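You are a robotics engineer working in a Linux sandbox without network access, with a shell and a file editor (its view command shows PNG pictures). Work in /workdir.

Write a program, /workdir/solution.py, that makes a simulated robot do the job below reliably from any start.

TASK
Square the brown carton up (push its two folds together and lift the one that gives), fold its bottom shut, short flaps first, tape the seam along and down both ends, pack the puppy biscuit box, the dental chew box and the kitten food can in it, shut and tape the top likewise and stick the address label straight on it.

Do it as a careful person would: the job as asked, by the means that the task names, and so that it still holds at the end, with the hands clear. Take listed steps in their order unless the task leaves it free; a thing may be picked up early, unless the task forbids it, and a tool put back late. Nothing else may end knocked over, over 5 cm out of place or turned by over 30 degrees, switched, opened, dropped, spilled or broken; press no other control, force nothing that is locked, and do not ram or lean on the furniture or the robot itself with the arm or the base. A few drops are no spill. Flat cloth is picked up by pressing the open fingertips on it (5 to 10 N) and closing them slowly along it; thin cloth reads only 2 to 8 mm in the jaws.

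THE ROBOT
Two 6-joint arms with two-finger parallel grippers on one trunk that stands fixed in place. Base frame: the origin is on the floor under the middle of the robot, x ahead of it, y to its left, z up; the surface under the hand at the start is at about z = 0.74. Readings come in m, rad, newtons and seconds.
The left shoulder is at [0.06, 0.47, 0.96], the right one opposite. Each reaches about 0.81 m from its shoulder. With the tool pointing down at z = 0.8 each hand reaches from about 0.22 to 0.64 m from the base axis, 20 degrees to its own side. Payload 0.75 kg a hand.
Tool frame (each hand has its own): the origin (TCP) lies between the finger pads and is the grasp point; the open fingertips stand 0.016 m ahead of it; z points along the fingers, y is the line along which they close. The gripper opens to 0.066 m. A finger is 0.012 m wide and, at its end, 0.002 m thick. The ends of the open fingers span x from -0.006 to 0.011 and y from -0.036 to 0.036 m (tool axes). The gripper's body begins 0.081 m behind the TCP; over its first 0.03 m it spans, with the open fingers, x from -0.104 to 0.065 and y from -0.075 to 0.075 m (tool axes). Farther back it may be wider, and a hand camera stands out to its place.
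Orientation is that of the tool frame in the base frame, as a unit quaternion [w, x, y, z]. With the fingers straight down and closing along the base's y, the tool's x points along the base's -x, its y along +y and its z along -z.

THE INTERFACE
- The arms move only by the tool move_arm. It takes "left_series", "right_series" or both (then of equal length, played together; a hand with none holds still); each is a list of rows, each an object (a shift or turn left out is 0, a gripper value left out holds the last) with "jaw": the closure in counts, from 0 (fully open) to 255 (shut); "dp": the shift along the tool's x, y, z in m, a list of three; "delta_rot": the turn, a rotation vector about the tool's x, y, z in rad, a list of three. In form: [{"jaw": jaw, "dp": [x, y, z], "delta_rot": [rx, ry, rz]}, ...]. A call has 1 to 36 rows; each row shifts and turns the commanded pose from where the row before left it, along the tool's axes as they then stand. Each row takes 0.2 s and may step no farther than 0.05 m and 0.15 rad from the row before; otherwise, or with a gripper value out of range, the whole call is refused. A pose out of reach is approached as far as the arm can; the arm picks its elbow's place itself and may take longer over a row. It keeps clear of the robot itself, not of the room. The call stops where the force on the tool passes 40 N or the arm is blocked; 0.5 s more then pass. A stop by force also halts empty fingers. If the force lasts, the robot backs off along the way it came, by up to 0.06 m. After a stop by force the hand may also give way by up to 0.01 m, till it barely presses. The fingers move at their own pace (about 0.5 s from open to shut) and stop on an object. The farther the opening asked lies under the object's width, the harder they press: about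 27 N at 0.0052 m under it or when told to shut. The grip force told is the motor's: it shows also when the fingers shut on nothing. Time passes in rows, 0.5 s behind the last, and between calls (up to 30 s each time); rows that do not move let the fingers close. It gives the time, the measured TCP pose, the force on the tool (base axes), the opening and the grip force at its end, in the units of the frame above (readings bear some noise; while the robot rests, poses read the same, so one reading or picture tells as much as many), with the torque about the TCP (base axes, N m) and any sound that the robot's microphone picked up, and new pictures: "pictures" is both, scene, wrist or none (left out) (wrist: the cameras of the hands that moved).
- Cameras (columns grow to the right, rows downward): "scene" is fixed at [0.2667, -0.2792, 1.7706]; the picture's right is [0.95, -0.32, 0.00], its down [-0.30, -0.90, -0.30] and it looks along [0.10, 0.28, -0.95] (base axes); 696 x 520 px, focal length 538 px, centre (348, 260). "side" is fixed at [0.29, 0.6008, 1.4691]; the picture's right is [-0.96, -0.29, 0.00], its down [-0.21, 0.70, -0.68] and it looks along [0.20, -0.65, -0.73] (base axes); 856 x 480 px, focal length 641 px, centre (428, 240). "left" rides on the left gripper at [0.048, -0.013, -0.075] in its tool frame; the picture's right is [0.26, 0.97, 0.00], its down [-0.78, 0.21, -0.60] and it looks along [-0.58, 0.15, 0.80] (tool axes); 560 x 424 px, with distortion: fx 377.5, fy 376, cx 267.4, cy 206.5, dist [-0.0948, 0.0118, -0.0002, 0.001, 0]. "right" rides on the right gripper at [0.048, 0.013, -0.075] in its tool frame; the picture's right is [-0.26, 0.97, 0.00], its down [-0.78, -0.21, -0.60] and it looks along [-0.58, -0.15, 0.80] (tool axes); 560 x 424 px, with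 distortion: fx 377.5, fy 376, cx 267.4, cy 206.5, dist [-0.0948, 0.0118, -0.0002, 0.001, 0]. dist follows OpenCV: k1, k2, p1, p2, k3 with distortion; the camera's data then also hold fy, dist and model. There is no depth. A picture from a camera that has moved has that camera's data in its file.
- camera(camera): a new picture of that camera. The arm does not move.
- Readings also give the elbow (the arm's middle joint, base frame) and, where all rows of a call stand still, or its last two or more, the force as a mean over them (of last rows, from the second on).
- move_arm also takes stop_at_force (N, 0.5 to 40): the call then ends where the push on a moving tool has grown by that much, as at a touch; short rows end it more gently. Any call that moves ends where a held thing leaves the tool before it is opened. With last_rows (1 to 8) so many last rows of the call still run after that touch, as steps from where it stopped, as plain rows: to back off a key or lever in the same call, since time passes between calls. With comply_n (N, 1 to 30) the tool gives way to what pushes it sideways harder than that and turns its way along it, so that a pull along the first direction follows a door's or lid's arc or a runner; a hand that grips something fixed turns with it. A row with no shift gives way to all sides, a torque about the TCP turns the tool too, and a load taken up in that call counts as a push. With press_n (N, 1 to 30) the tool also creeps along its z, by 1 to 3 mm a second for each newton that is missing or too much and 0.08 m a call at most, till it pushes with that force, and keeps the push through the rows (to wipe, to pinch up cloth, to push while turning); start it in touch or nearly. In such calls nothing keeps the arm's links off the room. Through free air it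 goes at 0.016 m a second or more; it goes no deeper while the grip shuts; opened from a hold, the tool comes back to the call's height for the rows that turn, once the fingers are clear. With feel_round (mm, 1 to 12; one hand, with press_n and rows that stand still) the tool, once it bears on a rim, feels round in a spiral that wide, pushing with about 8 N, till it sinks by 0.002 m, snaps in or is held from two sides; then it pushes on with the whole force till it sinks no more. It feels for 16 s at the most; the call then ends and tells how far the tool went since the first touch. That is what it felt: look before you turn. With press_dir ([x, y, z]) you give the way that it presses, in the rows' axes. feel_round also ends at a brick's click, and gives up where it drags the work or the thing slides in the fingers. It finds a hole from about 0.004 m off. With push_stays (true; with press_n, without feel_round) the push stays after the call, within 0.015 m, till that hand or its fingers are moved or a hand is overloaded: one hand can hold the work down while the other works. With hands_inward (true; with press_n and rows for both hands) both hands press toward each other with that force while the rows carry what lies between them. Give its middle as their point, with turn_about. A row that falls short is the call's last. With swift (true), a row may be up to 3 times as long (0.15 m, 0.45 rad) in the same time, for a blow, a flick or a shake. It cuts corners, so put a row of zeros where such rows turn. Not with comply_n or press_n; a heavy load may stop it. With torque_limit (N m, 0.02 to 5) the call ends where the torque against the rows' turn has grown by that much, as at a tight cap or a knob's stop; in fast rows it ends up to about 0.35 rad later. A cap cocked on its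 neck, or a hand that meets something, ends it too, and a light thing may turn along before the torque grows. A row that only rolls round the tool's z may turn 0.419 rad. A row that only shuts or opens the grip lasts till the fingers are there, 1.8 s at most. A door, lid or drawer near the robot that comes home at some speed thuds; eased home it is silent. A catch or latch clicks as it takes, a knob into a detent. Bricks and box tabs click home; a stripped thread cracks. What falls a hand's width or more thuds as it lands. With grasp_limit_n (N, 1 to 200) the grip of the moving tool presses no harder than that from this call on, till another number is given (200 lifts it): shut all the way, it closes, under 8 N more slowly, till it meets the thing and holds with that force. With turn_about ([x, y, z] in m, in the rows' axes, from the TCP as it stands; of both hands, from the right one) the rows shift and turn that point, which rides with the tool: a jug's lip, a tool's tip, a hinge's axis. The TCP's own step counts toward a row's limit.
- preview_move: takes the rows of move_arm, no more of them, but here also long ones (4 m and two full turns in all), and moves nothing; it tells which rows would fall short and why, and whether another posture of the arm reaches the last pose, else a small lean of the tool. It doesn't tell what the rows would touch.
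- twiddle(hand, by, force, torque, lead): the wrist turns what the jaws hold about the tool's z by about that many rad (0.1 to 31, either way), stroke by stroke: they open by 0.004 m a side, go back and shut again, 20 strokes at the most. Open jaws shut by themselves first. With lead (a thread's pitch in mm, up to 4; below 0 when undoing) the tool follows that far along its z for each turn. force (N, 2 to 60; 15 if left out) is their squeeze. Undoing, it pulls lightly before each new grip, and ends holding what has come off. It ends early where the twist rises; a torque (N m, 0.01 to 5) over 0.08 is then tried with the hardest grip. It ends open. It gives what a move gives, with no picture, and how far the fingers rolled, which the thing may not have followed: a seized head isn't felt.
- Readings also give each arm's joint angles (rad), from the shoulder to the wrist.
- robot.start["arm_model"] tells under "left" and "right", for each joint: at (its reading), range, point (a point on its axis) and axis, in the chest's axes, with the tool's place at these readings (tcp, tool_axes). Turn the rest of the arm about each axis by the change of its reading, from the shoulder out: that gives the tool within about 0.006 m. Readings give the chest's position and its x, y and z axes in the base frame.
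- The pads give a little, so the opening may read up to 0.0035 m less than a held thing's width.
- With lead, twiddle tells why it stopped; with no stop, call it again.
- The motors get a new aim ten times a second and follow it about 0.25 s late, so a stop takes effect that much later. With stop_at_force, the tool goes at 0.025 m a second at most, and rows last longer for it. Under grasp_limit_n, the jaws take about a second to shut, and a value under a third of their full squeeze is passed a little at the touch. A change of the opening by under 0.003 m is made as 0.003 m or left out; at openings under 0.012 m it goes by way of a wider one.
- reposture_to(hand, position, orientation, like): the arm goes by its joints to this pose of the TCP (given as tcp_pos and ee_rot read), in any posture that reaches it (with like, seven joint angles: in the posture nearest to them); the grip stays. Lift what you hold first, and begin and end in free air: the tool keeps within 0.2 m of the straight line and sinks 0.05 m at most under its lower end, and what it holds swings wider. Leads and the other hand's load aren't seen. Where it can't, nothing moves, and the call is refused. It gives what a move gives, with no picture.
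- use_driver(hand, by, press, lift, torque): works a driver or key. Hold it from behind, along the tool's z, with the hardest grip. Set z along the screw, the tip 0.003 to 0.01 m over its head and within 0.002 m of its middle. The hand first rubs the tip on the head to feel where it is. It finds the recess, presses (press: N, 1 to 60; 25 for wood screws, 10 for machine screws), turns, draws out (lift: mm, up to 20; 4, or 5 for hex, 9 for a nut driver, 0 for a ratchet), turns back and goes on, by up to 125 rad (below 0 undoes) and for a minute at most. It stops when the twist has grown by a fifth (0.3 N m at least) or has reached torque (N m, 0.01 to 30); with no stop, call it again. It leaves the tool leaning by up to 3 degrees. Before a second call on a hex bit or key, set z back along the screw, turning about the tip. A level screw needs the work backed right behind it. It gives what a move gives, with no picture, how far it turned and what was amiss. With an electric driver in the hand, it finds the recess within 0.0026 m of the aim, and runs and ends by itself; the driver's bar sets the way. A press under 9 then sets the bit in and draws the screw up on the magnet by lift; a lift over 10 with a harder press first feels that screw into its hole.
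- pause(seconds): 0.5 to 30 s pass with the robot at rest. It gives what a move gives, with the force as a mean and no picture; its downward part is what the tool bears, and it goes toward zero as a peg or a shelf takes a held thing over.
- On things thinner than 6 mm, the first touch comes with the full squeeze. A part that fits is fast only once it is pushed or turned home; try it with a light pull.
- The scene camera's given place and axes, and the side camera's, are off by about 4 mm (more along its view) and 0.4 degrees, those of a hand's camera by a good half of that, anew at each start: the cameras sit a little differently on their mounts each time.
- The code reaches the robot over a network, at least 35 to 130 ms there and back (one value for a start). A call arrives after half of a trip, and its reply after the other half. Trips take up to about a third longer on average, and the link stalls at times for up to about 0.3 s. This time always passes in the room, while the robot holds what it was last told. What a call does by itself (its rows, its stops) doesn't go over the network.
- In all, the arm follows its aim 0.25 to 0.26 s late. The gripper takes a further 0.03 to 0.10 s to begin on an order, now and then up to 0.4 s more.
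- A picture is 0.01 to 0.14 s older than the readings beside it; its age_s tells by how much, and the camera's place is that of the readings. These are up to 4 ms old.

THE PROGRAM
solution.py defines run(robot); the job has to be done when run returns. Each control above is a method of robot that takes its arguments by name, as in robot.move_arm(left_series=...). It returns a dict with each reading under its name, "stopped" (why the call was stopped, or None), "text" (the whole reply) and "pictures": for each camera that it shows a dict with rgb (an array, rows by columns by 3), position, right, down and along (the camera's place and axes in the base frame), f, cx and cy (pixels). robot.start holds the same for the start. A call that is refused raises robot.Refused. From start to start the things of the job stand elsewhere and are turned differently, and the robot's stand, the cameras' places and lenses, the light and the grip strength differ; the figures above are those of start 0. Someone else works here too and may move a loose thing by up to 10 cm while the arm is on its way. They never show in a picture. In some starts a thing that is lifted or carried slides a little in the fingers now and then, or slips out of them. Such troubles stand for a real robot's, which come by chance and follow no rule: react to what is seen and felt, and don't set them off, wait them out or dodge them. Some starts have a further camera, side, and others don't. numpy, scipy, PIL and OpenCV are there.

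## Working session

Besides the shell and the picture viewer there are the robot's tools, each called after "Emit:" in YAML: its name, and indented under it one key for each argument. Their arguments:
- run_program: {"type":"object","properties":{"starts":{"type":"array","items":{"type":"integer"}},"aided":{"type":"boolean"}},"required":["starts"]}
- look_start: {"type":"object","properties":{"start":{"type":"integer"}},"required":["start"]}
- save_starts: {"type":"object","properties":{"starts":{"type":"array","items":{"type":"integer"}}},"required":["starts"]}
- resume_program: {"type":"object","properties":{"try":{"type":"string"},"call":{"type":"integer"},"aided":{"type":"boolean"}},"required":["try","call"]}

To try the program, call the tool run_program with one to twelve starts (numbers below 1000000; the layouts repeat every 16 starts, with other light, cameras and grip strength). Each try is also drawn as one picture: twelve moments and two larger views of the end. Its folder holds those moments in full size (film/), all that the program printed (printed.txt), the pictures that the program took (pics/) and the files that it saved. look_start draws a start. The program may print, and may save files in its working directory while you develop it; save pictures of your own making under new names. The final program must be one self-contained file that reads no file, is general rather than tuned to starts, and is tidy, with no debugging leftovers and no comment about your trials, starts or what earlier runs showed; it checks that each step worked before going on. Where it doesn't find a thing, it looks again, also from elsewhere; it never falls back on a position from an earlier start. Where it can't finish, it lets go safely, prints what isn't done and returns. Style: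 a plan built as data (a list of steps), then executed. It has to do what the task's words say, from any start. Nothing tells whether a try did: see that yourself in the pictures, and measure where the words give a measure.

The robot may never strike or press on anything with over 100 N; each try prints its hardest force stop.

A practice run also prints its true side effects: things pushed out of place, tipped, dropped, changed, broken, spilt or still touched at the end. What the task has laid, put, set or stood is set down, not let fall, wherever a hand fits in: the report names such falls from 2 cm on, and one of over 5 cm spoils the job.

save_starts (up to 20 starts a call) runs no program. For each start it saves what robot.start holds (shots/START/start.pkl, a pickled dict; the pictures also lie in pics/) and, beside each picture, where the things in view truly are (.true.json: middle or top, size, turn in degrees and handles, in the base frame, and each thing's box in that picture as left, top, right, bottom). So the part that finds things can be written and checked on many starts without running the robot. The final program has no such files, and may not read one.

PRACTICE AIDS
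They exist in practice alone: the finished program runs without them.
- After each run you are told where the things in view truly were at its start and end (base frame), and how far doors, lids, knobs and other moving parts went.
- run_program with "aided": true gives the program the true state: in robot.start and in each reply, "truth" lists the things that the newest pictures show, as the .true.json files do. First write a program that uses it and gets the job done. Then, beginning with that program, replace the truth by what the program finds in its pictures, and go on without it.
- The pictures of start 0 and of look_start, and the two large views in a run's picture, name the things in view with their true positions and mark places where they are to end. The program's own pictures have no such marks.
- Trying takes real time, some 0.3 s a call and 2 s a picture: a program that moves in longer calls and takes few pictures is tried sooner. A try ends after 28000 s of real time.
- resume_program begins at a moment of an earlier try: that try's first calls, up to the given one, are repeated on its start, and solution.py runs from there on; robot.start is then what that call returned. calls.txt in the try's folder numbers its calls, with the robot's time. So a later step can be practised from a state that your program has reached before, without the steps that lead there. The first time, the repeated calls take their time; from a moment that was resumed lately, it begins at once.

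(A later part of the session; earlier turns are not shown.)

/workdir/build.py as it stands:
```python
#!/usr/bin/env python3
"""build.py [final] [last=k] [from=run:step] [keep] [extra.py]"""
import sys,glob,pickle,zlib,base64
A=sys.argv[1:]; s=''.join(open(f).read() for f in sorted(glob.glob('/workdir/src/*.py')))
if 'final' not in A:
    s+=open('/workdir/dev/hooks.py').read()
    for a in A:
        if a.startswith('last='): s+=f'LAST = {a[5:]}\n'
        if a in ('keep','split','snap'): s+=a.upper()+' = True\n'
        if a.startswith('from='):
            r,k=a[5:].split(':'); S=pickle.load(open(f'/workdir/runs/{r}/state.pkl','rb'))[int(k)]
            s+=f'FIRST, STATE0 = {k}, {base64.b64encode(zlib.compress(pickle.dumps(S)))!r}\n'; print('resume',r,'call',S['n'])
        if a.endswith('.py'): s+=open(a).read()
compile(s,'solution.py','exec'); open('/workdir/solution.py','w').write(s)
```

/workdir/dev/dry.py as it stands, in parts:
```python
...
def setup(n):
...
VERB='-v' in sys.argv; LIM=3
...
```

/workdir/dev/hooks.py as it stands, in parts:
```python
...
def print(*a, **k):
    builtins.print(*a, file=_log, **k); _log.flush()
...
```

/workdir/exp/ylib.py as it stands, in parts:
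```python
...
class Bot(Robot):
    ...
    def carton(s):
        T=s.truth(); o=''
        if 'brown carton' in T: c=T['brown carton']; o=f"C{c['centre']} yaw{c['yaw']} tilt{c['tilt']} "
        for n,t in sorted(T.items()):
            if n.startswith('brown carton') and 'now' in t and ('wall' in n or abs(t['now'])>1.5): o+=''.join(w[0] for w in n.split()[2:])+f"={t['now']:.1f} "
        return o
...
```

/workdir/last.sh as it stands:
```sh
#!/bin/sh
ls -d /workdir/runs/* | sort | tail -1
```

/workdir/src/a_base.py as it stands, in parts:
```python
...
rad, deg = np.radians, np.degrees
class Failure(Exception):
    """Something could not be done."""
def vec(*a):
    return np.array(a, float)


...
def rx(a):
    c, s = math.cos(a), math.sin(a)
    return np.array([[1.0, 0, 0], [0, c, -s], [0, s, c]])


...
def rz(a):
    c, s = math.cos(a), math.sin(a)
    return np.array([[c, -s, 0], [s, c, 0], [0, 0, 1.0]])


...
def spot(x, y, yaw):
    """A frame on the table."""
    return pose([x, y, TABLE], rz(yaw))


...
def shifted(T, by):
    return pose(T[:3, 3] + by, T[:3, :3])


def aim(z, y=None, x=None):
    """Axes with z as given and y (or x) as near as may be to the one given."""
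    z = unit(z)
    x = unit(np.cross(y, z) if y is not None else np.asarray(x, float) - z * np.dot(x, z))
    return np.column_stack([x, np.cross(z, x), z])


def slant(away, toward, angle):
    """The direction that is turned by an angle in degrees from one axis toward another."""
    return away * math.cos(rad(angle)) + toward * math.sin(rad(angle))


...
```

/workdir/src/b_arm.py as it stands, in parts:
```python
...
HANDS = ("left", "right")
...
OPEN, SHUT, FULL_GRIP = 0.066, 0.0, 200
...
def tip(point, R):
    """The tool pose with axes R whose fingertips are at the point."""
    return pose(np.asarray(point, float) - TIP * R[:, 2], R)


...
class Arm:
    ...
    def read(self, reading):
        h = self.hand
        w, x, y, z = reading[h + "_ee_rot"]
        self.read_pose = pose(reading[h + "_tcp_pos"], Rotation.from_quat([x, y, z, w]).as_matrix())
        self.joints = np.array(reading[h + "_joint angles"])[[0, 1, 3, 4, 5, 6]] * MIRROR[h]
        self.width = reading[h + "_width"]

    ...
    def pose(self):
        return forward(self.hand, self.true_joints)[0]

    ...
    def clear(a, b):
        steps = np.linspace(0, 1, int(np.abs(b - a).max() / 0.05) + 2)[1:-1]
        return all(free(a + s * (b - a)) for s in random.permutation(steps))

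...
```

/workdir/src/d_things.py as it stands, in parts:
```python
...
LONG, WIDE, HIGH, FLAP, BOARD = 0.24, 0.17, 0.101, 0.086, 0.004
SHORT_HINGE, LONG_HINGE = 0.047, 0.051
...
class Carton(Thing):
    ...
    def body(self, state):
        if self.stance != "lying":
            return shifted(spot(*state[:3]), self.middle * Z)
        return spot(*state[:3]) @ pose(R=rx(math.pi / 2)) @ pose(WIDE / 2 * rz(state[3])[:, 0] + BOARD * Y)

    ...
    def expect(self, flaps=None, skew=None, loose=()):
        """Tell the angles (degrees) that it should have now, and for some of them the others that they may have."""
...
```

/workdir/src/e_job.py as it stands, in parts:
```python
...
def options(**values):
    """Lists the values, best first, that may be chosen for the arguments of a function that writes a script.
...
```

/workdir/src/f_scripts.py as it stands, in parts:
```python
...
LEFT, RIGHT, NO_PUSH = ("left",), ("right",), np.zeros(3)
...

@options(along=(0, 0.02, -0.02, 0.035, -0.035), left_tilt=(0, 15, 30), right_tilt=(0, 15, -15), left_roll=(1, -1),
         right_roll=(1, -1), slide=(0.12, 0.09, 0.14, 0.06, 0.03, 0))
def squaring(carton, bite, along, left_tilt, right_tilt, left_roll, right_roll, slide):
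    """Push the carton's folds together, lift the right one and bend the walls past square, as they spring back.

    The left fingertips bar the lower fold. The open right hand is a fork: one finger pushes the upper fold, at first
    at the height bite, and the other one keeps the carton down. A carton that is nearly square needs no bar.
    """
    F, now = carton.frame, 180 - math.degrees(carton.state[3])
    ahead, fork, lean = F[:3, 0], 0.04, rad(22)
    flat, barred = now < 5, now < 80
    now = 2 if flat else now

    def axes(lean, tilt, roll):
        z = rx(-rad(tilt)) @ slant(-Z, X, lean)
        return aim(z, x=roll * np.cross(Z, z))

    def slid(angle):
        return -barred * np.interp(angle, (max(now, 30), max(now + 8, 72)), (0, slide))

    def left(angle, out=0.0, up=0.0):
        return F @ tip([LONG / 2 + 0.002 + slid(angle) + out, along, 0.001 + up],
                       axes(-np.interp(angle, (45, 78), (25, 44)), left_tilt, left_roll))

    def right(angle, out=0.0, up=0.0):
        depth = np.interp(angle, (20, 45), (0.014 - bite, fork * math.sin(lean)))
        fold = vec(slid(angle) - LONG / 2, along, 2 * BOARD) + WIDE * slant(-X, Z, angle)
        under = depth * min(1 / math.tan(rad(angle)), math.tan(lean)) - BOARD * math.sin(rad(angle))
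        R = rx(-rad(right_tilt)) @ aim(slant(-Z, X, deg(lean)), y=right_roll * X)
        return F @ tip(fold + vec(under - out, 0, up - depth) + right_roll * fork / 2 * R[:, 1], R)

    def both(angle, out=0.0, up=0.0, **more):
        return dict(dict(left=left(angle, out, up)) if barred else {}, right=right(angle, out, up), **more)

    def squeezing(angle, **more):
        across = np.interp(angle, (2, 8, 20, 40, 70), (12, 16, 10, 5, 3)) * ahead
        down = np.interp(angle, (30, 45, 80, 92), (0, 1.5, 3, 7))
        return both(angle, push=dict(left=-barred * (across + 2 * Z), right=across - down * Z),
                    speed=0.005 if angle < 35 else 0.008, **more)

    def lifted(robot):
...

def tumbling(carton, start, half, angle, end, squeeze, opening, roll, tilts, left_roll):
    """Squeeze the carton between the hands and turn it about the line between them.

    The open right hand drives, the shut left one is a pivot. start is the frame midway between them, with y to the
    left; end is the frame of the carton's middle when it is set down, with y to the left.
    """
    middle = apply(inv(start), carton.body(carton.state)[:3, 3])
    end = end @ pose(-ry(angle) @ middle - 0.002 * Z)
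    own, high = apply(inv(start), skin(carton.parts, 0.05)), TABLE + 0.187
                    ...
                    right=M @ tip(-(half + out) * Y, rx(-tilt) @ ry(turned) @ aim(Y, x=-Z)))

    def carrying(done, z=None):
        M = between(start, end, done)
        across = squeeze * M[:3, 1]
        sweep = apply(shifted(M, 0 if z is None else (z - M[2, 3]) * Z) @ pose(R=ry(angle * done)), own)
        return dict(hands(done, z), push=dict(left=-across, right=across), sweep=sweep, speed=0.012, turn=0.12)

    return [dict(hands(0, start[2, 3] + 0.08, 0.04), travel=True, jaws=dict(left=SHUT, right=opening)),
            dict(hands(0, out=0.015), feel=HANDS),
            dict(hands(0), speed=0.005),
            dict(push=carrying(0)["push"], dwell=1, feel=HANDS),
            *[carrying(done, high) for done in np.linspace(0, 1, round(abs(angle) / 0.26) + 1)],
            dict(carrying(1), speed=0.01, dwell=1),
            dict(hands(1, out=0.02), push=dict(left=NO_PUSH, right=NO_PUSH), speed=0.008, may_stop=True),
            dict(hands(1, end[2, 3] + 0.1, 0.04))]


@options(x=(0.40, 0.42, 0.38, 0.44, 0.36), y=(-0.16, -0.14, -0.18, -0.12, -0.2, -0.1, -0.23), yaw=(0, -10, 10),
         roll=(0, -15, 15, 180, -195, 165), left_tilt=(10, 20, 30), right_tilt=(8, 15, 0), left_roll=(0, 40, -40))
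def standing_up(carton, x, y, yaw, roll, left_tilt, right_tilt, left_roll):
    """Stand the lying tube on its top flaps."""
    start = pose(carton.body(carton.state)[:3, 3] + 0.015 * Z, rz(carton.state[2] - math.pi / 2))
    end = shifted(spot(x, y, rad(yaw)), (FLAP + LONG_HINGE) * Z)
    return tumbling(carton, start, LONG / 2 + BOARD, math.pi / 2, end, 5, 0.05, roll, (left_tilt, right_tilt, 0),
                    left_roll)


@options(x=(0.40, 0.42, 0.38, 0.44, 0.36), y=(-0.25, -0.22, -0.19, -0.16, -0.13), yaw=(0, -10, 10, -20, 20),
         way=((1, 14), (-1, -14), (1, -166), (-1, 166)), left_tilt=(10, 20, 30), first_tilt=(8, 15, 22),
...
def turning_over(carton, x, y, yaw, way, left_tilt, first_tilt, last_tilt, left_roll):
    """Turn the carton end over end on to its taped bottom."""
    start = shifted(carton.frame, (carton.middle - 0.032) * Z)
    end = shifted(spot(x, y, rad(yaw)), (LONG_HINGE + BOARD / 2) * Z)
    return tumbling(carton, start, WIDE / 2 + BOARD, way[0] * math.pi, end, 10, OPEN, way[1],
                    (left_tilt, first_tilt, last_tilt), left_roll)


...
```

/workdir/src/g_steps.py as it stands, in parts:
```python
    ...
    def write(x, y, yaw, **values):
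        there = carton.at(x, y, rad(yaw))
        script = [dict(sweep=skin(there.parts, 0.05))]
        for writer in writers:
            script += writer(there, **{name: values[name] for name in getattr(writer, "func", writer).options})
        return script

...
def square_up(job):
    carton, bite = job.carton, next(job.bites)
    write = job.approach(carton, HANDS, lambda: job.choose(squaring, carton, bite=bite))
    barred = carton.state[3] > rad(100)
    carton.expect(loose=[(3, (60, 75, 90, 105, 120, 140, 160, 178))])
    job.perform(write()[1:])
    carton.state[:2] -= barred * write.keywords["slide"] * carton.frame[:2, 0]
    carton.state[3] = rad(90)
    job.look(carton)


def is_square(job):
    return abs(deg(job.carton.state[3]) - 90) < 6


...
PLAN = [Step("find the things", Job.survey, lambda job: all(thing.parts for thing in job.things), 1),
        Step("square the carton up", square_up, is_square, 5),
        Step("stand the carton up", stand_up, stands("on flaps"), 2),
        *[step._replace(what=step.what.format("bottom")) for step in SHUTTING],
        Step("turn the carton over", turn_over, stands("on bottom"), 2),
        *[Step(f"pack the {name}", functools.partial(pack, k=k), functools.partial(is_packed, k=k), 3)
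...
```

```bash
cd /workdir; python3 - <<'E'
s=open('/workdir/src/f_scripts.py').read()
i=s.index('@options(x=(0.40, 0.42, 0.38, 0.44, 0.36), y=(-0.16'); j=s.index('@options(x=(0.40, 0.42, 0.38, 0.44, 0.36), y=(-0.25')
s=s[:i]+'''@options(x=(0.40, 0.42, 0.38, 0.44, 0.36), y=(-0.16, -0.14, -0.18, -0.12, -0.2, -0.1, -0.23), yaw=(0, -10, 10),
         roll=(-90, 90), above=(0.015, 0.025, 0.035), left_tilt=(10, 20, 30), right_tilt=(0, 8, 15),
         left_roll=(0, 40, -40))
def standing_up(carton, x, y, yaw, roll, above, left_tilt, right_tilt, left_roll):
    """Stand the lying tube on its top flaps. The right fingers, one over the other, keep it from folding."""
    start = pose(carton.body(carton.state)[:3, 3] + above * Z, rz(carton.state[2] - math.pi / 2))
    end = shifted(spot(x, y, rad(yaw)), (FLAP + LONG_HINGE) * Z)
    return tumbling(carton, start, LONG / 2 + BOARD, math.pi / 2, end, 7, roll, (left_tilt, 0, right_tilt), left_roll)


'''+s[j:]
s=s.replace("def tumbling(carton, start, half, angle, end, squeeze, opening, roll, tilts, left_roll):","def tumbling(carton, start, half, angle, end, squeeze, roll, tilts, left_roll):")
s=s.replace("jaws=dict(left=SHUT, right=opening)),","jaws=dict(left=SHUT, right=OPEN)),")
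s=s.replace("end, 10, OPEN, way[1],","end, 10, way[1],")
open('/workdir/src/f_scripts.py','w').write(s)
E
cat > /tmp/a.py <<'E'
import sys; N=[int(a) for a in sys.argv[2:]] or range(16); K=int(sys.argv[1]); sys.argv=['x']; __name__='x'
exec(open('/workdir/dev/dry.py').read()); VERB=True; LIM=2
for n in N:
    m,job=setup(n)
    try:
        for st in PLAN[1:K+1]: OUT.clear(); st.act(job)
    except Failure as e: print('FAIL',e)
    print(n,*OUT)
E
cp /tmp/a.py dev/upto.py; python3 dev/upto.py 2; ./build.py from=091_start7:1 last=2 split
```

```text
FAIL the arms have no room for standing up
0 standing_up=1012.2[y:-0.14 roll:90 above:0.035]
        r-body-tape gu -0.004@1(1-1) /14
       
FAIL the arms have no room for standing up
1 standing_up=2072.2[x:0.38 roll:90 above:0.035]
        r-body-tape gu -0.006@1(1-2) /14
       
FAIL the arms have no room for standing up
2 standing_up=2072.1[y:-0.14 roll:90 above:0.035]
        r-body-tape gu -0.006@2(1-2) /14
       
3 standing_up=0.2[roll:90 above:0.035]
FAIL the arms have no room for squaring
4 squaring=4215.3[along:0.035 right_til:15 left_roll:-1 slide:0.14]
        r-tips-tape gu -0.018@3(2-8); r-body-tape gu 0.006@3(3-3); l-tips-puppy b 0.002@3(3-3); l-body-puppy b 0.008@13(13-13) /23
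       
FAIL the arms have no room for standing up
5 standing_up=1012.3[x:0.38 roll:90 above:0.035]
        r-body-tape gu -0.004@1(1-2) /14
       
FAIL the arms have no room for standing up
6 standing_up=2024.2[roll:90 above:0.035 right_til:15]
        r-body-tape gu -0.004@1(1-2) /14
       
7 standing_up=0.0[roll:90]
FAIL the arms have no room for standing up
8 standing_up=2072.2[roll:90 above:0.035]
        r-body-tape gu -0.006@1(1-2) /14
       
FAIL the arms have no room for standing up
9 standing_up=1012.5[yaw:-10 roll:90 above:0.035]
        r-body-tape gu -0.004@1(1-2) /14
       
FAIL the arms have no room for standing up
10 standing_up=2072.2[yaw:-10 roll:90 above:0.035 left_tilt:20]
        r-body-tape gu -0.006@1(1-2) /14
       
FAIL the arms have no room for standing up
11 standing_up=2024.1[roll:90 above:0.035]
        r-body-tape gu -0.004@1(1-2) /14
       
FAIL the arms have no room for standing up
12 standing_up=2681.7[x:0.38 y:-0.23 yaw:-10 above:0.025 right_til:15]
        r-jump 0.000@8(8-8); r-q5 0.005@7(7-8); r-q1 0.042@1(1-2); r-body-tape gu 0.002@1(1-2) /14
       
13 standing_up=0.1[roll:90]
14 standing_up=0.2[x:0.38 roll:90]
FAIL the arms have no room for standing up
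15 standing_up=2072.2[yaw:-10 roll:90 above:0.035 left_tilt:20]
        r-body-tape gu -0.006@2(1-2) /14
       
resume 091_start7 call 30
```

```bash
cd /workdir; sed -i 's/roll=(-90, 90), above=(0.015, 0.025, 0.035)/roll=(90, -90, 60, -60), above=(0.015, 0.025, 0.035, 0.045)/; s/slide=(0.12, 0.09, 0.14, 0.06, 0.03, 0))/slide=(0.07, 0.09, 0.12, 0.14, 0.04, 0))/; s/jaws=dict(left=SHUT, right=OPEN)),/jaws=dict(left=SHUT, right=0.06)),/' src/f_scripts.py; ./build.py from=091_start7:1 last=2 split
```

```text
resume 091_start7 call 30
```

Emit:
resume_program:
  try: "091_start7"
  call: 30
  aided: true

```text
start 7: the program ran to its end; ended at 121 s after 41 calls; force stops 0; side effects: none; picture: runs/094_start7/film.png
truly, at the start (base frame, m): brown carton middle [0.444, -0.113, 0.742], turned -96.0 degrees; puppy biscuit box middle [0.48, 0.149, 0.759], turned 88.0 degrees; brown carton inside top [0.4, -0.109, 0.828], turned -96.0 degrees; dental chew box middle [0.335, 0.221, 0.756], turned 1.0 degrees; kitten food can middle [0.356, 0.087, 0.759], turned 114.0 degrees; address label middle [0.595, 0.13, 0.815], turned -105.0 degrees; blue ball middle [0.389, 0.301, 0.762], turned -90.0 degrees; orange ball middle [0.327, 0.301, 0.762], turned -90.0 degrees; brown carton front bottom flap middle [0.351, -0.104, 0.742], turned to 0.0 degrees (shut 90.0, open 0.0); brown carton left bottom flap middle [0.358, -0.069, 0.749], turned to 0.0 degrees (shut 90.0, open 0.0); brown carton back bottom flap middle [0.335, -0.273, 0.752], turned to 0.0 degrees (shut 90.0, open 0.0); brown carton left wall middle [0.448, -0.078, 0.749], turned to 2.0 degrees (shut 90.0, open 0.0); yellow ball middle [0.389, 0.363, 0.762], turned -90.0 degrees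; thumb nut middle [0.47, 0.27, 0.747], turned -90.0 degrees; green ball middle [0.327, 0.363, 0.762], turned -90.0 degrees; ball stand middle [0.358, 0.332, 0.744], turned -90.0 degrees
truly, at the end (base frame, m): brown carton middle [0.324, -0.22, 0.855], turned 73.0 degrees; puppy biscuit box middle [0.48, 0.149, 0.759], turned 88.0 degrees; dental chew box middle [0.335, 0.221, 0.756], turned 1.0 degrees; kitten food can middle [0.356, 0.087, 0.759], turned 114.0 degrees; address label middle [0.595, 0.13, 0.815], turned -105.0 degrees; brown carton right bottom flap middle [0.277, -0.067, 0.967], turned to 0.3 degrees (shut 90.0, open 0.0); brown carton right wall middle [0.363, -0.092, 0.967], turned to 67.4 degrees (shut 90.0, open 0.0); brown carton right top flap middle [0.449, -0.119, 0.967], turned to 0.3 degrees (shut 90.0, open 0.0); brown carton back bottom flap middle [0.285, -0.027, 0.854], turned to 0.0 degrees (shut 90.0, open 0.0); brown carton back wall middle [0.375, -0.054, 0.854], turned to 112.6 degrees (shut 90.0, open 0.0); brown carton front bottom flap middle [0.235, -0.192, 0.855], turned to 1.2 degrees (shut 90.0, open 0.0); brown carton front top flap middle [0.414, -0.246, 0.855], turned to 1.0 degrees (shut 90.0, open 0.0); brown carton back top flap middle [0.464, -0.081, 0.854], turned to 0.2 degrees (shut 90.0, open 0.0); brown carton left bottom flap middle [0.25, -0.155, 0.742], turned to 1.0 degrees (shut 90.0, open 0.0); brown carton left top flap middle [0.422, -0.207, 0.743], turned to 1.2 degrees (shut 90.0, open 0.0)
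truly, parts that move: brown carton front bottom flap turns from 90 (shut) to 0 (open) degrees: 0 at the start, 0 to 1.2 on the way, 1.2 at the end; brown carton left bottom flap turns from 90 (shut) to 0 (open) degrees: 0 at the start, 0 to 3.5 on the way, 1 at the end; brown carton back bottom flap turns from 90 (shut) to 0 (open) degrees: 0 at the start, 0 to 0 on the way, 0 at the end; brown carton left wall turns from 90 (shut) to 0 (open) degrees: 2 at the start, 2 to 135 on the way, 67.6 at the end; brown carton right wall turns from 90 (shut) to 0 (open) degrees: 2 at the start, 2 to 135 on the way, 67.4 at the end; brown carton right bottom flap turns from 90 (shut) to 0 (open) degrees: -0 at the start, -0 to 0.3 on the way, 0.3 at the end; brown carton back wall turns from 90 (shut) to 0 (open) degrees: 178 at the start, 45 to 178 on the way, 112.6 at the end; brown carton right top flap turns from 90 (shut) to 0 (open) degrees: -0 at the start, -0 to 0.3 on the way, 0.3 at the end
```

```bash
cd /workdir; d=$(./last.sh); cut -c1-170 $d/log.txt
```

```text
STEP 1 square the carton up [30] t=0
  plan squaring 0.3 along:0.02 left_roll:-1
  see[33] brown carton q0.63/1 [445,-115] [85,178,0,0,0,0] err[2,-2,0] 1.3 | C[444,-113,742] y-96 t0 wall=2 
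   .[34] l[436,18,801] m[0,-1,0] F[0,0,1] w0 r[403,-390,816] m[-2,0,0] F[-2,0,1] w40 C[444,-113,742] y-96 t0 wall=2  
   .[35] l[436,18,761] m[-1,0,0] F[1,0,1] w0 r[403,-390,776] m[-1,1,-1] F[0,0,1] w40 C[444,-113,742] y-96 t0 wall=2  
   .[36] l[436,17,741] m[0,1,1] F[-3,5,8] w0 r[403,-392,748] m[-2,-1,4] F[-9,-2,21] w39 C[444,-113,742] y-96 t0 wall=2  
   .[37] l[436,17,741] m[0,1,2] F[0,1,3] w0 r[403,-392,748] m[-2,0,4] F[-3,0,2] w40 C[444,-113,742] y-96 t0 wall=2  
   .[38] l[436,17,741] m[1,1,2] F[-1,2,1] w0 r[403,-392,756] m[4,0,4] F[0,-1,-3] w40 C[444,-113,742] y-96 t0 wall=2  
   .[39] l[435,10,741] m[1,6,1] F[-8,11,11] w0 r[403,-382,756] m[6,0,6] F[-2,0,1] w40 C[444,-113,742] y-96 t0 wall=2  
   .[40] l[435,9,741] m[4,3,2] F[-4,18,5] w0 r[403,-381,756] m[5,4,7] F[-2,-14,5] w42 C[447,-110,742] y-96 t0 wall=2  
   .[41] l[435,9,741] m[5,1,2] F[0,18,3] w0 r[404,-380,774] m[4,3,4] F[-1,-15,-2] w42 C[447,-111,742] y-96 t0 wall=7  
   .[42] l[435,9,741] m[4,1,1] F[-2,14,2] w0 r[404,-377,791] m[5,2,6] F[0,-11,-1] w42 C[446,-112,742] y-96 t0 wall=14  
   .[43] l[435,9,741] m[3,-1,2] F[1,10,4] w0 r[404,-373,808] m[5,0,4] F[-1,-9,-1] w41 C[446,-114,742] y-96 t0 wall=19  
   .[44] l[435,9,741] m[3,-1,1] F[-1,10,3] w0 r[405,-359,831] m[6,-4,6] F[-2,-10,0] w41 C[446,-114,742] y-96 t0 wall=28  
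   .[45] l[434,-8,741] m[8,10,1] F[-5,12,3] w0 r[405,-358,852] m[3,0,4] F[0,-5,-2] w41 C[448,-122,742] y-97 t0 wall=36  
   .[46] l[433,-25,741] m[13,12,1] F[-6,17,9] w0 r[406,-353,871] m[3,-1,5] F[-1,-4,-1] w41 C[450,-136,742] y-97 t0 wall=45  
   .[47] l[431,-41,741] m[17,15,2] F[-2,12,8] w0 r[406,-346,888] m[3,-1,5] F[-1,-4,1] w40 C[450,-150,742] y-98 t0 wall=55  
   .[48] l[430,-61,741] m[21,19,2] F[-5,16,10] w0 r[407,-335,902] m[5,-3,5] F[-2,-4,3] w40 C[452,-165,742] y-99 t0 wall=64  
   .[49] l[430,-61,741] m[23,17,2] F[3,10,3] w0 r[409,-309,909] m[7,-3,9] F[-5,-6,14] w40 C[452,-167,743] y-99 t0 wall=74  
   .[50] l[430,-61,741] m[23,17,2] F[4,7,2] w0 r[412,-283,910] m[9,0,13] F[-2,-5,20] w39 C[452,-168,743] y-99 t1 wall=85  
   .[51] r[413,-269,909] m[10,1,16] F[-2,-4,22] w39 C[452,-168,743] y-99 t1 wall=90  
   .[52] l[437,36,942] m[1,0,4] F[1,0,-1] w0 r[413,-269,909] m[10,2,16] F[-2,-2,22] w39 C[450,-166,742] y-98 t0 wall=90  
   .[53] r[419,-185,865] m[6,-3,12] F[-6,-9,21] w40 C[436,-208,742] y-97 t0 wall=135  
   .[54] r[411,-293,910] m[3,1,3] F[3,1,0] w40 C[427,-270,745] y-96 t1 wall=116  
   .[55] r[409,-314,970] m[2,1,3] F[0,2,-2] w40 C[425,-307,778] y-96 t18 wall=104  
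  see[60] brown carton q0.27/3 NOT FOUND C[392,-308,834] y-75 t39 wall=98 
  see[65] brown carton q0.31/4 NOT FOUND C[302,-352,865] y-78 t44 wall=72 
  see[70] brown carton q0.27/3 NOT FOUND C[324,-220,855] y73 t113 wall=68 
Trouble, trying to square the carton up: the brown carton is not to be seen.
   .[71]  C[324,-220,855] y73 t113 wall=67  
   .[71] l[279,-90,1128] m[0,1,9] F[3,-7,4] w66 r[326,-200,1156] m[0,2,1] F[0,-1,-1] w66 C[324,-220,855] y73 t113 wall=67  
Could not recover: the left arm cannot reach [ 0.277 -0.081  1.166].
NOT DONE square the carton up
END [71] t=120.8
```

```bash
cd /workdir; python3 - <<'E'
s=open('/workdir/src/f_scripts.py').read()
i=s.index('@options(along=(0, 0.02, -0.02, 0.035'); j=s.index('def tumbling(')
s=s[:i]+'''@options(along=(0, 0.02, -0.02, 0.035, -0.035), left_tilt=(0, 15, 30), right_tilt=(0, 15, -15), left_roll=(1, -1),
         right_roll=(1, -1), slide=(0, 0.03, 0.05, 0.07, 0.09, 0.12, 0.14))
def squaring(carton, bite, along, left_tilt, right_tilt, left_roll, right_roll, slide):
    """Push the lying carton's folds together and lift the right one, while the left fingertips bar the other.

    A flat carton is taken by its fold's edge, at the height bite, and left half open. An open one is taken between
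    the fingers and bent far past square, as it springs back; if it is nearly square, it needs no bar.
    """
    F, now = carton.frame, 180 - math.degrees(carton.state[3])
    ahead, fork, flat, barred = F[:3, 0], 0.04, now < 6, now < 80
    now = 2 if flat else now

    def slid(angle):
        return -barred * np.interp(angle, (max(now, 30), max(now + 8, 72)), (0, slide))

    def left(angle, out=0.0, up=0.0):
        z = rx(-rad(left_tilt)) @ slant(-Z, -X, np.interp(angle, (45, 90), (25, 44)))
        return F @ tip([LONG / 2 + 0.001 + slid(angle) + out, along, np.interp(angle, (8, 20), (0.001, 0.004)) + up],
                       aim(z, x=left_roll * np.cross(Z, z)))

    def right(angle, out=0.0, up=0.0):
        lean = np.interp(angle, (20, 60), (22, 45)) if flat else 22
        point = vec(slid(angle) - LONG / 2 - out, along, 2 * BOARD + up) + WIDE * slant(-X, Z, angle)
        if flat:
            point[2] -= 0.014 - bite
        else:
            point += fork * math.sin(rad(lean)) * vec(math.tan(rad(min(90 - angle, lean))), 0, -1) - BOARD * X
        R = rx(-rad(right_tilt)) @ aim(slant(-Z, X, lean), y=right_roll * X)
        return F @ tip(point + right_roll * fork / 2 * R[:, 1], R)

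    def both(angle, out=0.0, up=0.0, **more):
        return dict(dict(left=left(angle, out, up)) if barred else {}, right=right(angle, out, up), **more)

    def squeezing(angle, **more):
        across = np.interp(angle, (2, 8, 20, 40, 70), (12, 16, 10, 5, 3)) * ahead
        down = np.interp(angle, (30, 45, 80, 92), (0, 1.5, 2, 5))
        return both(angle, push=dict(left=-barred * across - 2 * (angle < 10) * Z, right=across - down * Z),
                    speed=0.005 if angle < 35 else 0.008, **more)

    def lifted(robot):
        if not -0.008 < (robot.right.miss - robot.left.miss) @ ahead < 0.02:
            raise Failure("the carton's fold did not come up")

    loose = dict.fromkeys(HANDS, NO_PUSH)
    script = [both(now, 0.012, 0.08, travel=True, jaws=dict(left=OPEN, right=OPEN)),
              both(now, 0.009, 0.06, jaws=dict(left=SHUT, right=fork), dwell=2),
              both(now, 0.009, 0.02, speed=0.012, feel=HANDS)]
    if barred:
        touching = dict(left=left(2, 0.009)[:3, 3] - left(2, 0.009)[:3, 3], push=dict(left=-3 * Z), speed=0.005)
        touching["left"] = left(now, 0.009, 0 if flat else -0.003)
        if flat:
            touching.update(right=right(now, 0.011, 0.001 - bite), push=dict.fromkeys(HANDS, -3 * Z))
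        script += [dict(touching, feel=HANDS), dict(dwell=1, feel=HANDS), both(now, 0.009, push=loose, speed=0.004)]
    script += [both(now, 0.001, speed=0.004), squeezing(now, dwell=1)]
    if flat:
        letting_down = [both(2, push=dict(left=-5 * ahead, right=5 * ahead), speed=0.008),
                        both(2, 0.012, 0.002, push=loose, speed=0.005)]
        return script + [
            *map(squeezing, (8, 14, 20)), squeezing(30, check=lifted, otherwise=letting_down),
            *map(squeezing, (40, 50, 60, 72)), squeezing(82, dwell=5),
            dict(right=[shifted(right(angle), (slid(82) - slid(angle)) * ahead) for angle in (72, 62, 52, 44)],
                 push=loose, speed=0.005),
            dict(left=0.01 * ahead + 0.06 * Z, right=0.05 * Z - 0.03 * ahead, speed=0.012)]
    return script + [
        *[squeezing(angle) for angle in (14, 20, 30, 40, 50, 60, 72, 82, 92) if angle > now],
        dict(right=right(97), push=dict(left=NO_PUSH, right=1.5 * ahead - 7 * Z), speed=0.008),
        dict(left=[left(92) @ pose(-0.04 * Z), left(92, up=0.1) @ pose(-0.14 * Z)]) if barred else {},
        dict(right=[right(angle) for angle in (105, 115, 124, 135)], push=dict(right=ahead - 6 * Z), speed=0.008,
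             dwell=12),
        dict(right=[right(angle) for angle in (122, 110, 98, 88)], push=dict(right=NO_PUSH), speed=0.006),
        dict(right=right(84, 0.01, 0.06), speed=0.015)]


'''+s[j:]
s=s.replace('''        touching = dict(left=left(2, 0.009)[:3, 3] - left(2, 0.009)[:3, 3], push=dict(left=-3 * Z), speed=0.005)
        touching["left"] = left(now, 0.009, 0 if flat else -0.003)
''','''        touching = dict(left=left(now, 0.009, 0 if flat else -0.003), push=dict(left=-3 * Z), speed=0.005)
''')
open('/workdir/src/f_scripts.py','w').write(s)
s=open('/workdir/src/g_steps.py').read()
s=s.replace('''    barred = carton.state[3] > rad(100)
    carton.expect(loose=[(3, (60, 75, 90, 105, 120, 140, 160, 178))])
''','''    flat, barred = carton.state[3] > rad(174), carton.state[3] > rad(100)
    carton.expect(loose=[(3, (75, 90, 105, 120, 135, 150, 165, 178))])
''')
s=s.replace("    carton.state[3] = rad(90)\n","    carton.state[3] = rad(125 if flat else 90)\n")
s=s.replace("deg(job.carton.state[3]) - 90) < 6","deg(job.carton.state[3]) - 90) < 7")
s=s.replace("square_up, is_square, 5)","square_up, is_square, 8)")
open('/workdir/src/g_steps.py','w').write(s)
E
python3 dev/upto.py 1 0 2 7 ; ./build.py from=091_start7:1 last=2 split
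```

```text
0 squaring=0.4[along:0.02 right_til:15 left_roll:-1 slide:0.07]
2 squaring=2.6[along:0.035 right_til:15 slide:0.09]
        l-body-dental  0.000@16(14-16); l-tips-dental  -0.002@3(3-11) /19
       
7 squaring=0.3[along:0.02 left_roll:-1 slide:0.07]
resume 091_start7 call 30
```

Emit:
resume_program:
  try: "091_start7"
  call: 30
  aided: true

```text
start 7: the program ran to its end; ended at 171 s after 72 calls; force stops 0; side effects: none; picture: runs/095_start7/film.png
truly, at the start (base frame, m): brown carton middle [0.444, -0.113, 0.742], turned -96.0 degrees; puppy biscuit box middle [0.48, 0.149, 0.759], turned 88.0 degrees; brown carton inside top [0.4, -0.109, 0.828], turned -96.0 degrees; dental chew box middle [0.335, 0.221, 0.756], turned 1.0 degrees; kitten food can middle [0.356, 0.087, 0.759], turned 114.0 degrees; address label middle [0.595, 0.13, 0.815], turned -105.0 degrees; blue ball middle [0.389, 0.301, 0.762], turned -90.0 degrees; orange ball middle [0.327, 0.301, 0.762], turned -90.0 degrees; brown carton front bottom flap middle [0.351, -0.104, 0.742], turned to 0.0 degrees (shut 90.0, open 0.0); brown carton left bottom flap middle [0.358, -0.069, 0.749], turned to 0.0 degrees (shut 90.0, open 0.0); brown carton back bottom flap middle [0.335, -0.273, 0.752], turned to 0.0 degrees (shut 90.0, open 0.0); brown carton left wall middle [0.448, -0.078, 0.749], turned to 2.0 degrees (shut 90.0, open 0.0); yellow ball middle [0.389, 0.363, 0.762], turned -90.0 degrees; thumb nut middle [0.47, 0.27, 0.747], turned -90.0 degrees; green ball middle [0.327, 0.363, 0.762], turned -90.0 degrees; ball stand middle [0.358, 0.332, 0.744], turned -90.0 degrees
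truly, at the end (base frame, m): brown carton middle [0.315, -0.159, 0.876], turned -88.0 degrees; puppy biscuit box middle [0.48, 0.149, 0.759], turned 88.0 degrees; brown carton inside top [0.401, -0.156, 0.921], turned -88.0 degrees; dental chew box middle [0.335, 0.221, 0.756], turned 1.0 degrees; kitten food can middle [0.356, 0.087, 0.759], turned 114.0 degrees; address label middle [0.595, 0.13, 0.815], turned -105.0 degrees; brown carton left bottom flap middle [0.398, -0.037, 0.966], turned to 0.0 degrees (shut 90.0, open 0.0); brown carton front bottom flap middle [0.315, -0.159, 0.97], turned to 0.1 degrees (shut 90.0, open 0.0); brown carton right bottom flap middle [0.405, -0.281, 0.966], turned to -0.0 degrees (shut 90.0, open 0.0); brown carton left wall middle [0.398, -0.037, 0.876], turned to 88.0 degrees (shut 90.0, open 0.0); brown carton right wall middle [0.406, -0.281, 0.876], turned to 88.0 degrees (shut 90.0, open 0.0); brown carton back bottom flap middle [0.488, -0.159, 0.97], turned to 0.0 degrees (shut 90.0, open 0.0); brown carton back wall middle [0.488, -0.159, 0.876], turned to 92.0 degrees (shut 90.0, open 0.0); brown carton left top flap middle [0.398, -0.037, 0.787], turned to 0.0 degrees (shut 90.0, open 0.0); brown carton right top flap middle [0.405, -0.28, 0.787], turned to 1.3 degrees (shut 90.0, open 0.0); brown carton front top flap middle [0.315, -0.159, 0.783], turned to 0.2 degrees (shut 90.0, open 0.0)
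truly, parts that move: brown carton front bottom flap turns from 90 (shut) to 0 (open) degrees: 0 at the start, 0 to 0.1 on the way, 0.1 at the end; brown carton left bottom flap turns from 90 (shut) to 0 (open) degrees: 0 at the start, 0 to 0 on the way, 0 at the end; brown carton back bottom flap turns from 90 (shut) to 0 (open) degrees: 0 at the start, 0 to 0 on the way, 0 at the end; brown carton left wall turns from 90 (shut) to 0 (open) degrees: 2 at the start, 2 to 135 on the way, 88 at the end; brown carton right bottom flap turns from 90 (shut) to 0 (open) degrees: -0 at the start, -0 to -0 on the way, -0 at the end; brown carton right wall turns from 90 (shut) to 0 (open) degrees: 2 at the start, 2 to 135 on the way, 88 at the end; brown carton back wall turns from 90 (shut) to 0 (open) degrees: 178 at the start, 45 to 178 on the way, 92 at the end; brown carton left top flap turns from 90 (shut) to 0 (open) degrees: 0 at the start, 0 to 0 on the way, 0 at the end
```

```bash
cd /workdir; d=$(./last.sh); cut -c1-170 $d/log.txt | sed 's/^   \.//'
```

```text
STEP 1 square the carton up [30] t=0
  plan squaring 0.3 along:0.02 left_roll:-1 slide:0.07
  see[33] brown carton q0.63/1 [445,-115] [85,178,0,0,0,0] err[2,-2,0] 1.4 | C[444,-113,742] y-96 t0 wall=2 
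[34] l[436,17,801] m[0,0,0] F[0,0,1] w0 r[403,-393,816] m[-3,-1,-1] F[-2,0,1] w40 C[444,-113,742] y-96 t0 wall=2  
[35] l[436,17,761] m[0,0,0] F[1,0,1] w0 r[403,-393,776] m[-1,0,-2] F[0,0,1] w40 C[444,-113,742] y-96 t0 wall=2  
[36] l[436,17,741] m[0,1,2] F[-5,8,9] w0 r[402,-394,748] m[-2,0,4] F[-7,-1,16] w39 C[444,-113,742] y-96 t0 wall=2  
[37] l[436,17,741] m[-1,1,2] F[-2,4,3] w0 r[402,-394,748] m[-2,0,4] F[-1,0,0] w40 C[444,-113,742] y-96 t0 wall=2  
[38] l[436,17,741] m[0,-2,2] F[-4,4,1] w0 r[403,-393,756] m[3,-2,4] F[0,0,-2] w40 C[444,-113,742] y-96 t0 wall=2  
[39] l[435,9,741] m[1,-1,2] F[-1,1,0] w0 r[403,-385,756] m[5,0,5] F[-1,0,-1] w40 C[444,-114,742] y-96 t0 wall=2  
[40] l[435,8,741] m[1,-2,2] F[-2,15,3] w0 r[403,-384,756] m[6,0,6] F[-2,-12,1] w42 C[444,-115,742] y-95 t0 wall=2  
[41] l[435,8,741] m[2,-2,2] F[-2,19,4] w0 r[403,-382,774] m[5,0,5] F[-1,-15,-2] w42 C[444,-115,742] y-95 t0 wall=8  
[42] l[435,8,742] m[2,-3,2] F[4,11,-4] w0 r[404,-379,791] m[4,0,5] F[-2,-14,0] w42 C[444,-116,742] y-95 t0 wall=14  
[43] l[435,8,744] m[3,-3,5] F[6,5,-3] w0 r[404,-373,808] m[4,-2,4] F[-1,-10,-1] w41 C[444,-117,745] y-95 t1 wall=21  
[44] l[435,8,744] m[2,-2,4] F[2,7,-3] w0 r[405,-362,837] m[5,-1,7] F[-1,-8,1] w41 C[445,-117,745] y-95 t1 wall=32  
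[45] l[434,-9,744] m[2,1,1] F[-4,10,0] w0 r[405,-362,863] m[3,1,5] F[0,-4,-1] w41 C[442,-130,743] y-96 t0 wall=40  
[46] l[432,-26,744] m[4,1,-1] F[-3,9,0] w0 r[405,-359,885] m[2,0,4] F[-1,-3,0] w40 C[442,-147,742] y-96 t0 wall=50  
[47] l[431,-42,744] m[3,2,-1] F[-3,8,-1] w0 r[406,-353,904] m[2,0,5] F[-1,-3,1] w40 C[440,-163,742] y-96 t0 wall=60  
[48] l[429,-62,744] m[5,5,-1] F[-4,9,2] w0 r[407,-341,918] m[3,-1,5] F[-2,-3,1] w40 C[440,-181,743] y-96 t0 wall=71  
[49] l[429,-62,744] m[1,-1,1] F[3,-1,-4] w0 r[409,-312,925] m[3,1,7] F[0,-2,1] w40 C[437,-185,743] y-95 t1 wall=83  
[50] r[401,-408,872] m[2,0,3] F[1,0,1] w40 C[439,-182,742] y-96 t0 wall=43  
[51] l[430,-52,804] m[1,-1,5] F[3,-4,-3] w0 r[399,-438,922] m[3,2,4] F[0,2,-2] w40 C[437,-184,742] y-96 t0 wall=26  
  see[56] brown carton q0.70/1 [436,-186] [84,153,0,0,0,0] err[-1,-1,1] 0.3 | C[437,-184,742] y-96 t0 wall=26 
  plan squaring 0.1 left_tilt:15 left_roll:-1
  see[59] brown carton q0.50/5 [438,-186] [85,154,0,0,0,0] err[2,-2,0] 0.7 | C[437,-184,742] y-96 t0 wall=26 
[60] l[450,-56,804] m[-1,1,1] F[-3,4,1] w0 r[414,-446,875] m[-2,1,-2] F[0,0,2] w40 C[437,-184,742] y-96 t0 wall=26  
[61] l[450,-56,764] m[0,1,1] F[1,1,0] w0 r[414,-446,835] m[-2,1,-1] F[0,0,1] w40 C[437,-184,742] y-96 t0 wall=26  
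[62] l[450,-56,741] m[-1,1,2] F[-8,10,10] w0 C[437,-184,742] y-96 t0 wall=26  
[63] l[450,-56,741] m[-1,1,2] F[-2,4,3] w0 C[437,-184,742] y-96 t0 wall=26  
[64] l[450,-56,744] m[1,-2,4] F[1,-1,-2] w0 r[414,-446,815] m[0,-1,2] F[0,1,1] w40 C[437,-184,742] y-96 t0 wall=26  
[65] l[449,-64,744] m[5,0,7] F[-5,7,6] w0 r[415,-438,815] m[-1,-4,1] F[1,-2,1] w40 C[438,-185,742] y-96 t0 wall=25  
[66] l[449,-65,744] m[3,-9,13] F[-1,7,3] w0 r[415,-437,815] m[-1,1,1] F[1,-7,1] w41 C[439,-184,742] y-96 t0 wall=25  
[67] l[449,-65,744] m[3,-11,14] F[-1,10,9] w0 r[415,-431,826] m[-1,1,4] F[0,-7,0] w41 C[439,-185,742] y-96 t0 wall=30  
[68] l[449,-65,744] m[3,-11,16] F[-1,8,11] w0 r[417,-414,850] m[0,-2,4] F[-1,-5,-1] w41 C[439,-187,742] y-96 t0 wall=40  
[69] l[449,-65,744] m[4,-7,18] F[3,-1,2] w0 r[419,-394,871] m[0,-2,3] F[-1,-5,-1] w41 C[439,-187,742] y-96 t0 wall=50  
[70] l[449,-65,744] m[6,-7,20] F[2,2,3] w0 r[421,-369,888] m[1,-1,5] F[0,-5,0] w41 C[440,-189,742] y-96 t0 wall=61  
[71] l[449,-65,744] m[6,-4,15] F[3,2,0] w0 r[424,-338,902] m[0,-1,4] F[0,-4,0] w41 C[440,-191,742] y-96 t0 wall=74  
[72] l[449,-65,744] m[5,-3,13] F[2,2,0] w0 r[426,-312,909] m[1,-1,4] F[-2,-3,5] w41 C[440,-193,742] y-96 t0 wall=84  
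[73] l[449,-65,744] m[3,-2,4] F[2,2,2] w0 r[429,-285,910] m[0,1,3] F[-1,-2,6] w41 C[440,-193,742] y-96 t0 wall=95  
[74] r[430,-272,909] m[0,-3,3] F[-4,-3,10] w41 C[440,-193,742] y-96 t0 wall=98  
[75] l[432,34,941] m[2,-2,5] F[3,-3,-2] w0 r[430,-272,909] m[1,0,2] F[-1,-1,8] w41 C[440,-193,742] y-96 t0 wall=99  
[76] r[438,-186,861] m[-1,-3,3] F[-4,-4,12] w40 C[440,-192,742] y-97 t0 wall=135  
[77] r[428,-296,910] m[1,0,4] F[4,1,0] w40 C[439,-192,742] y-97 t0 wall=90  
[78] r[426,-317,970] m[-2,-1,2] F[0,1,-3] w40 C[439,-192,742] y-97 t0 wall=85  
  see[83] brown carton q0.71/1 [437,-194] [83,95,0,0,0,0] err[-2,-1,0] 0.4 | C[439,-192,742] y-97 t0 wall=85 
STEP 2 stand the carton up [83] t=141.7
  plan standing_up 0.0 
[85] l[452,-63,844] m[-1,-1,-1] F[-3,3,2] w0 r[420,-339,844] m[-3,1,0] F[-1,1,2] w60 C[439,-192,742] y-97 t0 wall=85  
[86] l[450,-78,844] m[2,1,0] F[-4,6,3] w0 r[422,-324,844] m[0,-1,-1] F[0,-4,0] w60 C[440,-193,742] y-97 t0 wall=86  
[87] l[450,-78,844] m[2,0,0] F[0,7,1] w0 r[422,-324,844] m[0,0,-1] F[0,-8,1] w60 C[438,-201,742] y-97 t0 wall=90  
[88] l[450,-78,927] m[-1,0,2] F[5,4,-4] w0 r[422,-324,927] m[0,0,-1] F[1,-7,-3] w60 C[438,-200,825] y-97 t0 wall=90  
[89] l[444,-71,927] m[0,0,1] F[6,3,-3] w0 r[421,-318,927] m[0,0,0] F[-2,-7,0] w60 C[410,-191,829] y-95 t14 wall=90  
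[90] l[438,-64,927] m[-1,0,2] F[5,2,-3] w0 r[419,-311,927] m[0,0,-2] F[-4,-6,1] w60 C[382,-183,838] y-94 t30 wall=90  
[91] l[433,-57,927] m[0,0,2] F[4,4,-3] w0 r[418,-304,927] m[0,0,-1] F[-3,-7,1] w60 C[357,-176,854] y-93 t45 wall=90  
[92] l[427,-50,927] m[-2,0,3] F[4,4,-3] w0 r[417,-298,927] m[0,-1,-1] F[-3,-7,-1] w60 C[337,-169,875] y-91 t60 wall=90  
[93] l[421,-43,927] m[1,0,1] F[4,4,-3] w0 r[416,-291,927] m[1,-1,0] F[-2,-6,1] w60 C[324,-164,898] y-90 t75 wall=89  
[94] l[415,-36,927] m[-1,0,2] F[2,3,-3] w0 r[415,-284,927] m[0,0,-2] F[-2,-6,0] w60 C[317,-159,924] y-89 t90 wall=89  
[95] l[415,-36,875] m[-2,0,2] F[-3,12,3] w0 r[415,-284,875] m[2,0,3] F[-2,-7,7] w60 C[316,-158,877] y-89 t90 wall=88  
[96] l[415,-16,875] m[-1,1,3] F[3,-3,-2] w0 r[415,-304,875] m[0,2,-1] F[-2,0,2] w60 C[315,-159,876] y-88 t90 wall=88  
[97] l[415,4,975] m[-2,-1,3] F[3,-3,-2] w0 r[415,-324,975] m[0,1,1] F[0,0,-2] w60 C[315,-159,876] y-88 t90 wall=88  
  see[102] brown carton q0.74/1 [401,-159] [-88,88,-1,0,2,-1] err[0,0,1] 0.0 | C[315,-159,876] y-88 t90 wall=88 
ALL DONE
END [102] t=170.4
```

```bash
cd /workdir; python3 - <<'E'
s=open('/workdir/src/f_scripts.py').read()
s=s.replace('''        return F @ tip([LONG / 2 + 0.001 + slid(angle) + out, along, np.interp(angle, (8, 20), (0.001, 0.004)) + up],
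                       aim(z, x=left_roll * np.cross(Z, z)))
''','''        return F @ tip([LONG / 2 + 0.001 + slid(angle) + out, along, (0.003 if slid(angle) else 0.001) + up],
                       aim(z, x=left_roll * np.cross(Z, z)))
''')
s=s.replace("left=-barred * across - 2 * (angle < 10) * Z","left=-barred * (across + (0 if slid(angle) else 2) * Z)")
s=s.replace("touching = dict(left=left(now, 0.009, 0 if flat else -0.003), push","touching = dict(left=left(now, 0.009), push")
s=s.replace('''        script += [dict(touching, feel=HANDS), dict(dwell=1, feel=HANDS), both(now, 0.009, push=loose, speed=0.004)]
''','''        script += [dict(touching, feel=HANDS), dict(dwell=1, feel=HANDS),
                   both(now, 0.009, push=dict(left=-Z, right=NO_PUSH), speed=0.004)]
''')
s=s.replace("*map(squeezing, (40, 50, 60, 72)), squeezing(82, dwell=5),","*map(squeezing, (40, 50, 60, 72)), squeezing(85, dwell=8),")
s=s.replace("(slid(82) - slid(angle)) * ahead) for angle in (72, 62, 52, 44)]","(slid(85) - slid(angle)) * ahead) for angle in (72, 60, 48, 36)]")
open('/workdir/src/f_scripts.py','w').write(s)
E
./build.py from=095_start7:3 last=5
```

```text
resume 095_start7 call 102
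```

Emit:
resume_program:
  try: "095_start7"
  call: 102
  aided: true

```text
start 7: the program ran to its end; ended at 302 s after 51 calls; force stops 2, the hardest at 40 N; side effects: none; picture: runs/096_start7/film.png
truly, at the start (base frame, m): brown carton middle [0.444, -0.113, 0.742], turned -96.0 degrees; puppy biscuit box middle [0.48, 0.149, 0.759], turned 88.0 degrees; brown carton inside top [0.4, -0.109, 0.828], turned -96.0 degrees; dental chew box middle [0.335, 0.221, 0.756], turned 1.0 degrees; kitten food can middle [0.356, 0.087, 0.759], turned 114.0 degrees; address label middle [0.595, 0.13, 0.815], turned -105.0 degrees; blue ball middle [0.389, 0.301, 0.762], turned -90.0 degrees; orange ball middle [0.327, 0.301, 0.762], turned -90.0 degrees; brown carton front bottom flap middle [0.351, -0.104, 0.742], turned to 0.0 degrees (shut 90.0, open 0.0); brown carton left bottom flap middle [0.358, -0.069, 0.749], turned to 0.0 degrees (shut 90.0, open 0.0); brown carton back bottom flap middle [0.335, -0.273, 0.752], turned to 0.0 degrees (shut 90.0, open 0.0); brown carton left wall middle [0.448, -0.078, 0.749], turned to 2.0 degrees (shut 90.0, open 0.0); yellow ball middle [0.389, 0.363, 0.762], turned -90.0 degrees; thumb nut middle [0.47, 0.27, 0.747], turned -90.0 degrees; green ball middle [0.327, 0.363, 0.762], turned -90.0 degrees; ball stand middle [0.358, 0.332, 0.744], turned -90.0 degrees
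truly, at the end (base frame, m): brown carton middle [0.329, -0.267, 0.876], turned -25.0 degrees; puppy biscuit box middle [0.48, 0.149, 0.759], turned 88.0 degrees; brown carton inside top [0.366, -0.188, 0.921], turned -25.0 degrees; dental chew box middle [0.335, 0.221, 0.756], turned 1.0 degrees; kitten food can middle [0.356, 0.087, 0.759], turned 114.0 degrees; address label middle [0.595, 0.13, 0.815], turned -105.0 degrees; brown carton front bottom flap middle [0.33, -0.266, 0.97], turned to 1.2 degrees (shut 90.0, open 0.0); brown carton back bottom flap middle [0.403, -0.111, 0.97], turned to 1.0 degrees (shut 90.0, open 0.0); brown carton left bottom flap middle [0.294, -0.154, 0.935], turned to 73.1 degrees (shut 90.0, open 0.0); brown carton right bottom flap middle [0.439, -0.223, 0.936], turned to 72.8 degrees (shut 90.0, open 0.0); brown carton left wall middle [0.256, -0.136, 0.876], turned to 89.9 degrees (shut 90.0, open 0.0); brown carton back wall middle [0.404, -0.11, 0.876], turned to 90.1 degrees (shut 90.0, open 0.0); brown carton right wall middle [0.476, -0.241, 0.876], turned to 89.9 degrees (shut 90.0, open 0.0); brown carton front top flap middle [0.331, -0.263, 0.783], turned to 6.3 degrees (shut 90.0, open 0.0); brown carton left top flap middle [0.257, -0.136, 0.786], turned to 0.4 degrees (shut 90.0, open 0.0); brown carton back top flap middle [0.406, -0.105, 0.783], turned to -6.9 degrees (shut 90.0, open 0.0)
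truly, parts that move: brown carton front bottom flap turns from 90 (shut) to 0 (open) degrees: 0 at the start, -0.4 to 7.5 on the way, 1.2 at the end; brown carton left bottom flap turns from 90 (shut) to 0 (open) degrees: 0 at the start, 0 to 131.3 on the way, 73.1 at the end; brown carton back bottom flap turns from 90 (shut) to 0 (open) degrees: 0 at the start, -0.3 to 11 on the way, 1 at the end; brown carton left wall turns from 90 (shut) to 0 (open) degrees: 2 at the start, 2 to 135 on the way, 89.9 at the end; brown carton right bottom flap turns from 90 (shut) to 0 (open) degrees: -0 at the start, -0 to 130 on the way, 72.8 at the end; brown carton right wall turns from 90 (shut) to 0 (open) degrees: 2 at the start, 2 to 135 on the way, 89.9 at the end; brown carton back wall turns from 90 (shut) to 0 (open) degrees: 178 at the start, 45 to 178 on the way, 90.1 at the end; brown carton left top flap turns from 90 (shut) to 0 (open) degrees: 0 at the start, -0.1 to 0.4 on the way, 0.4 at the end
```

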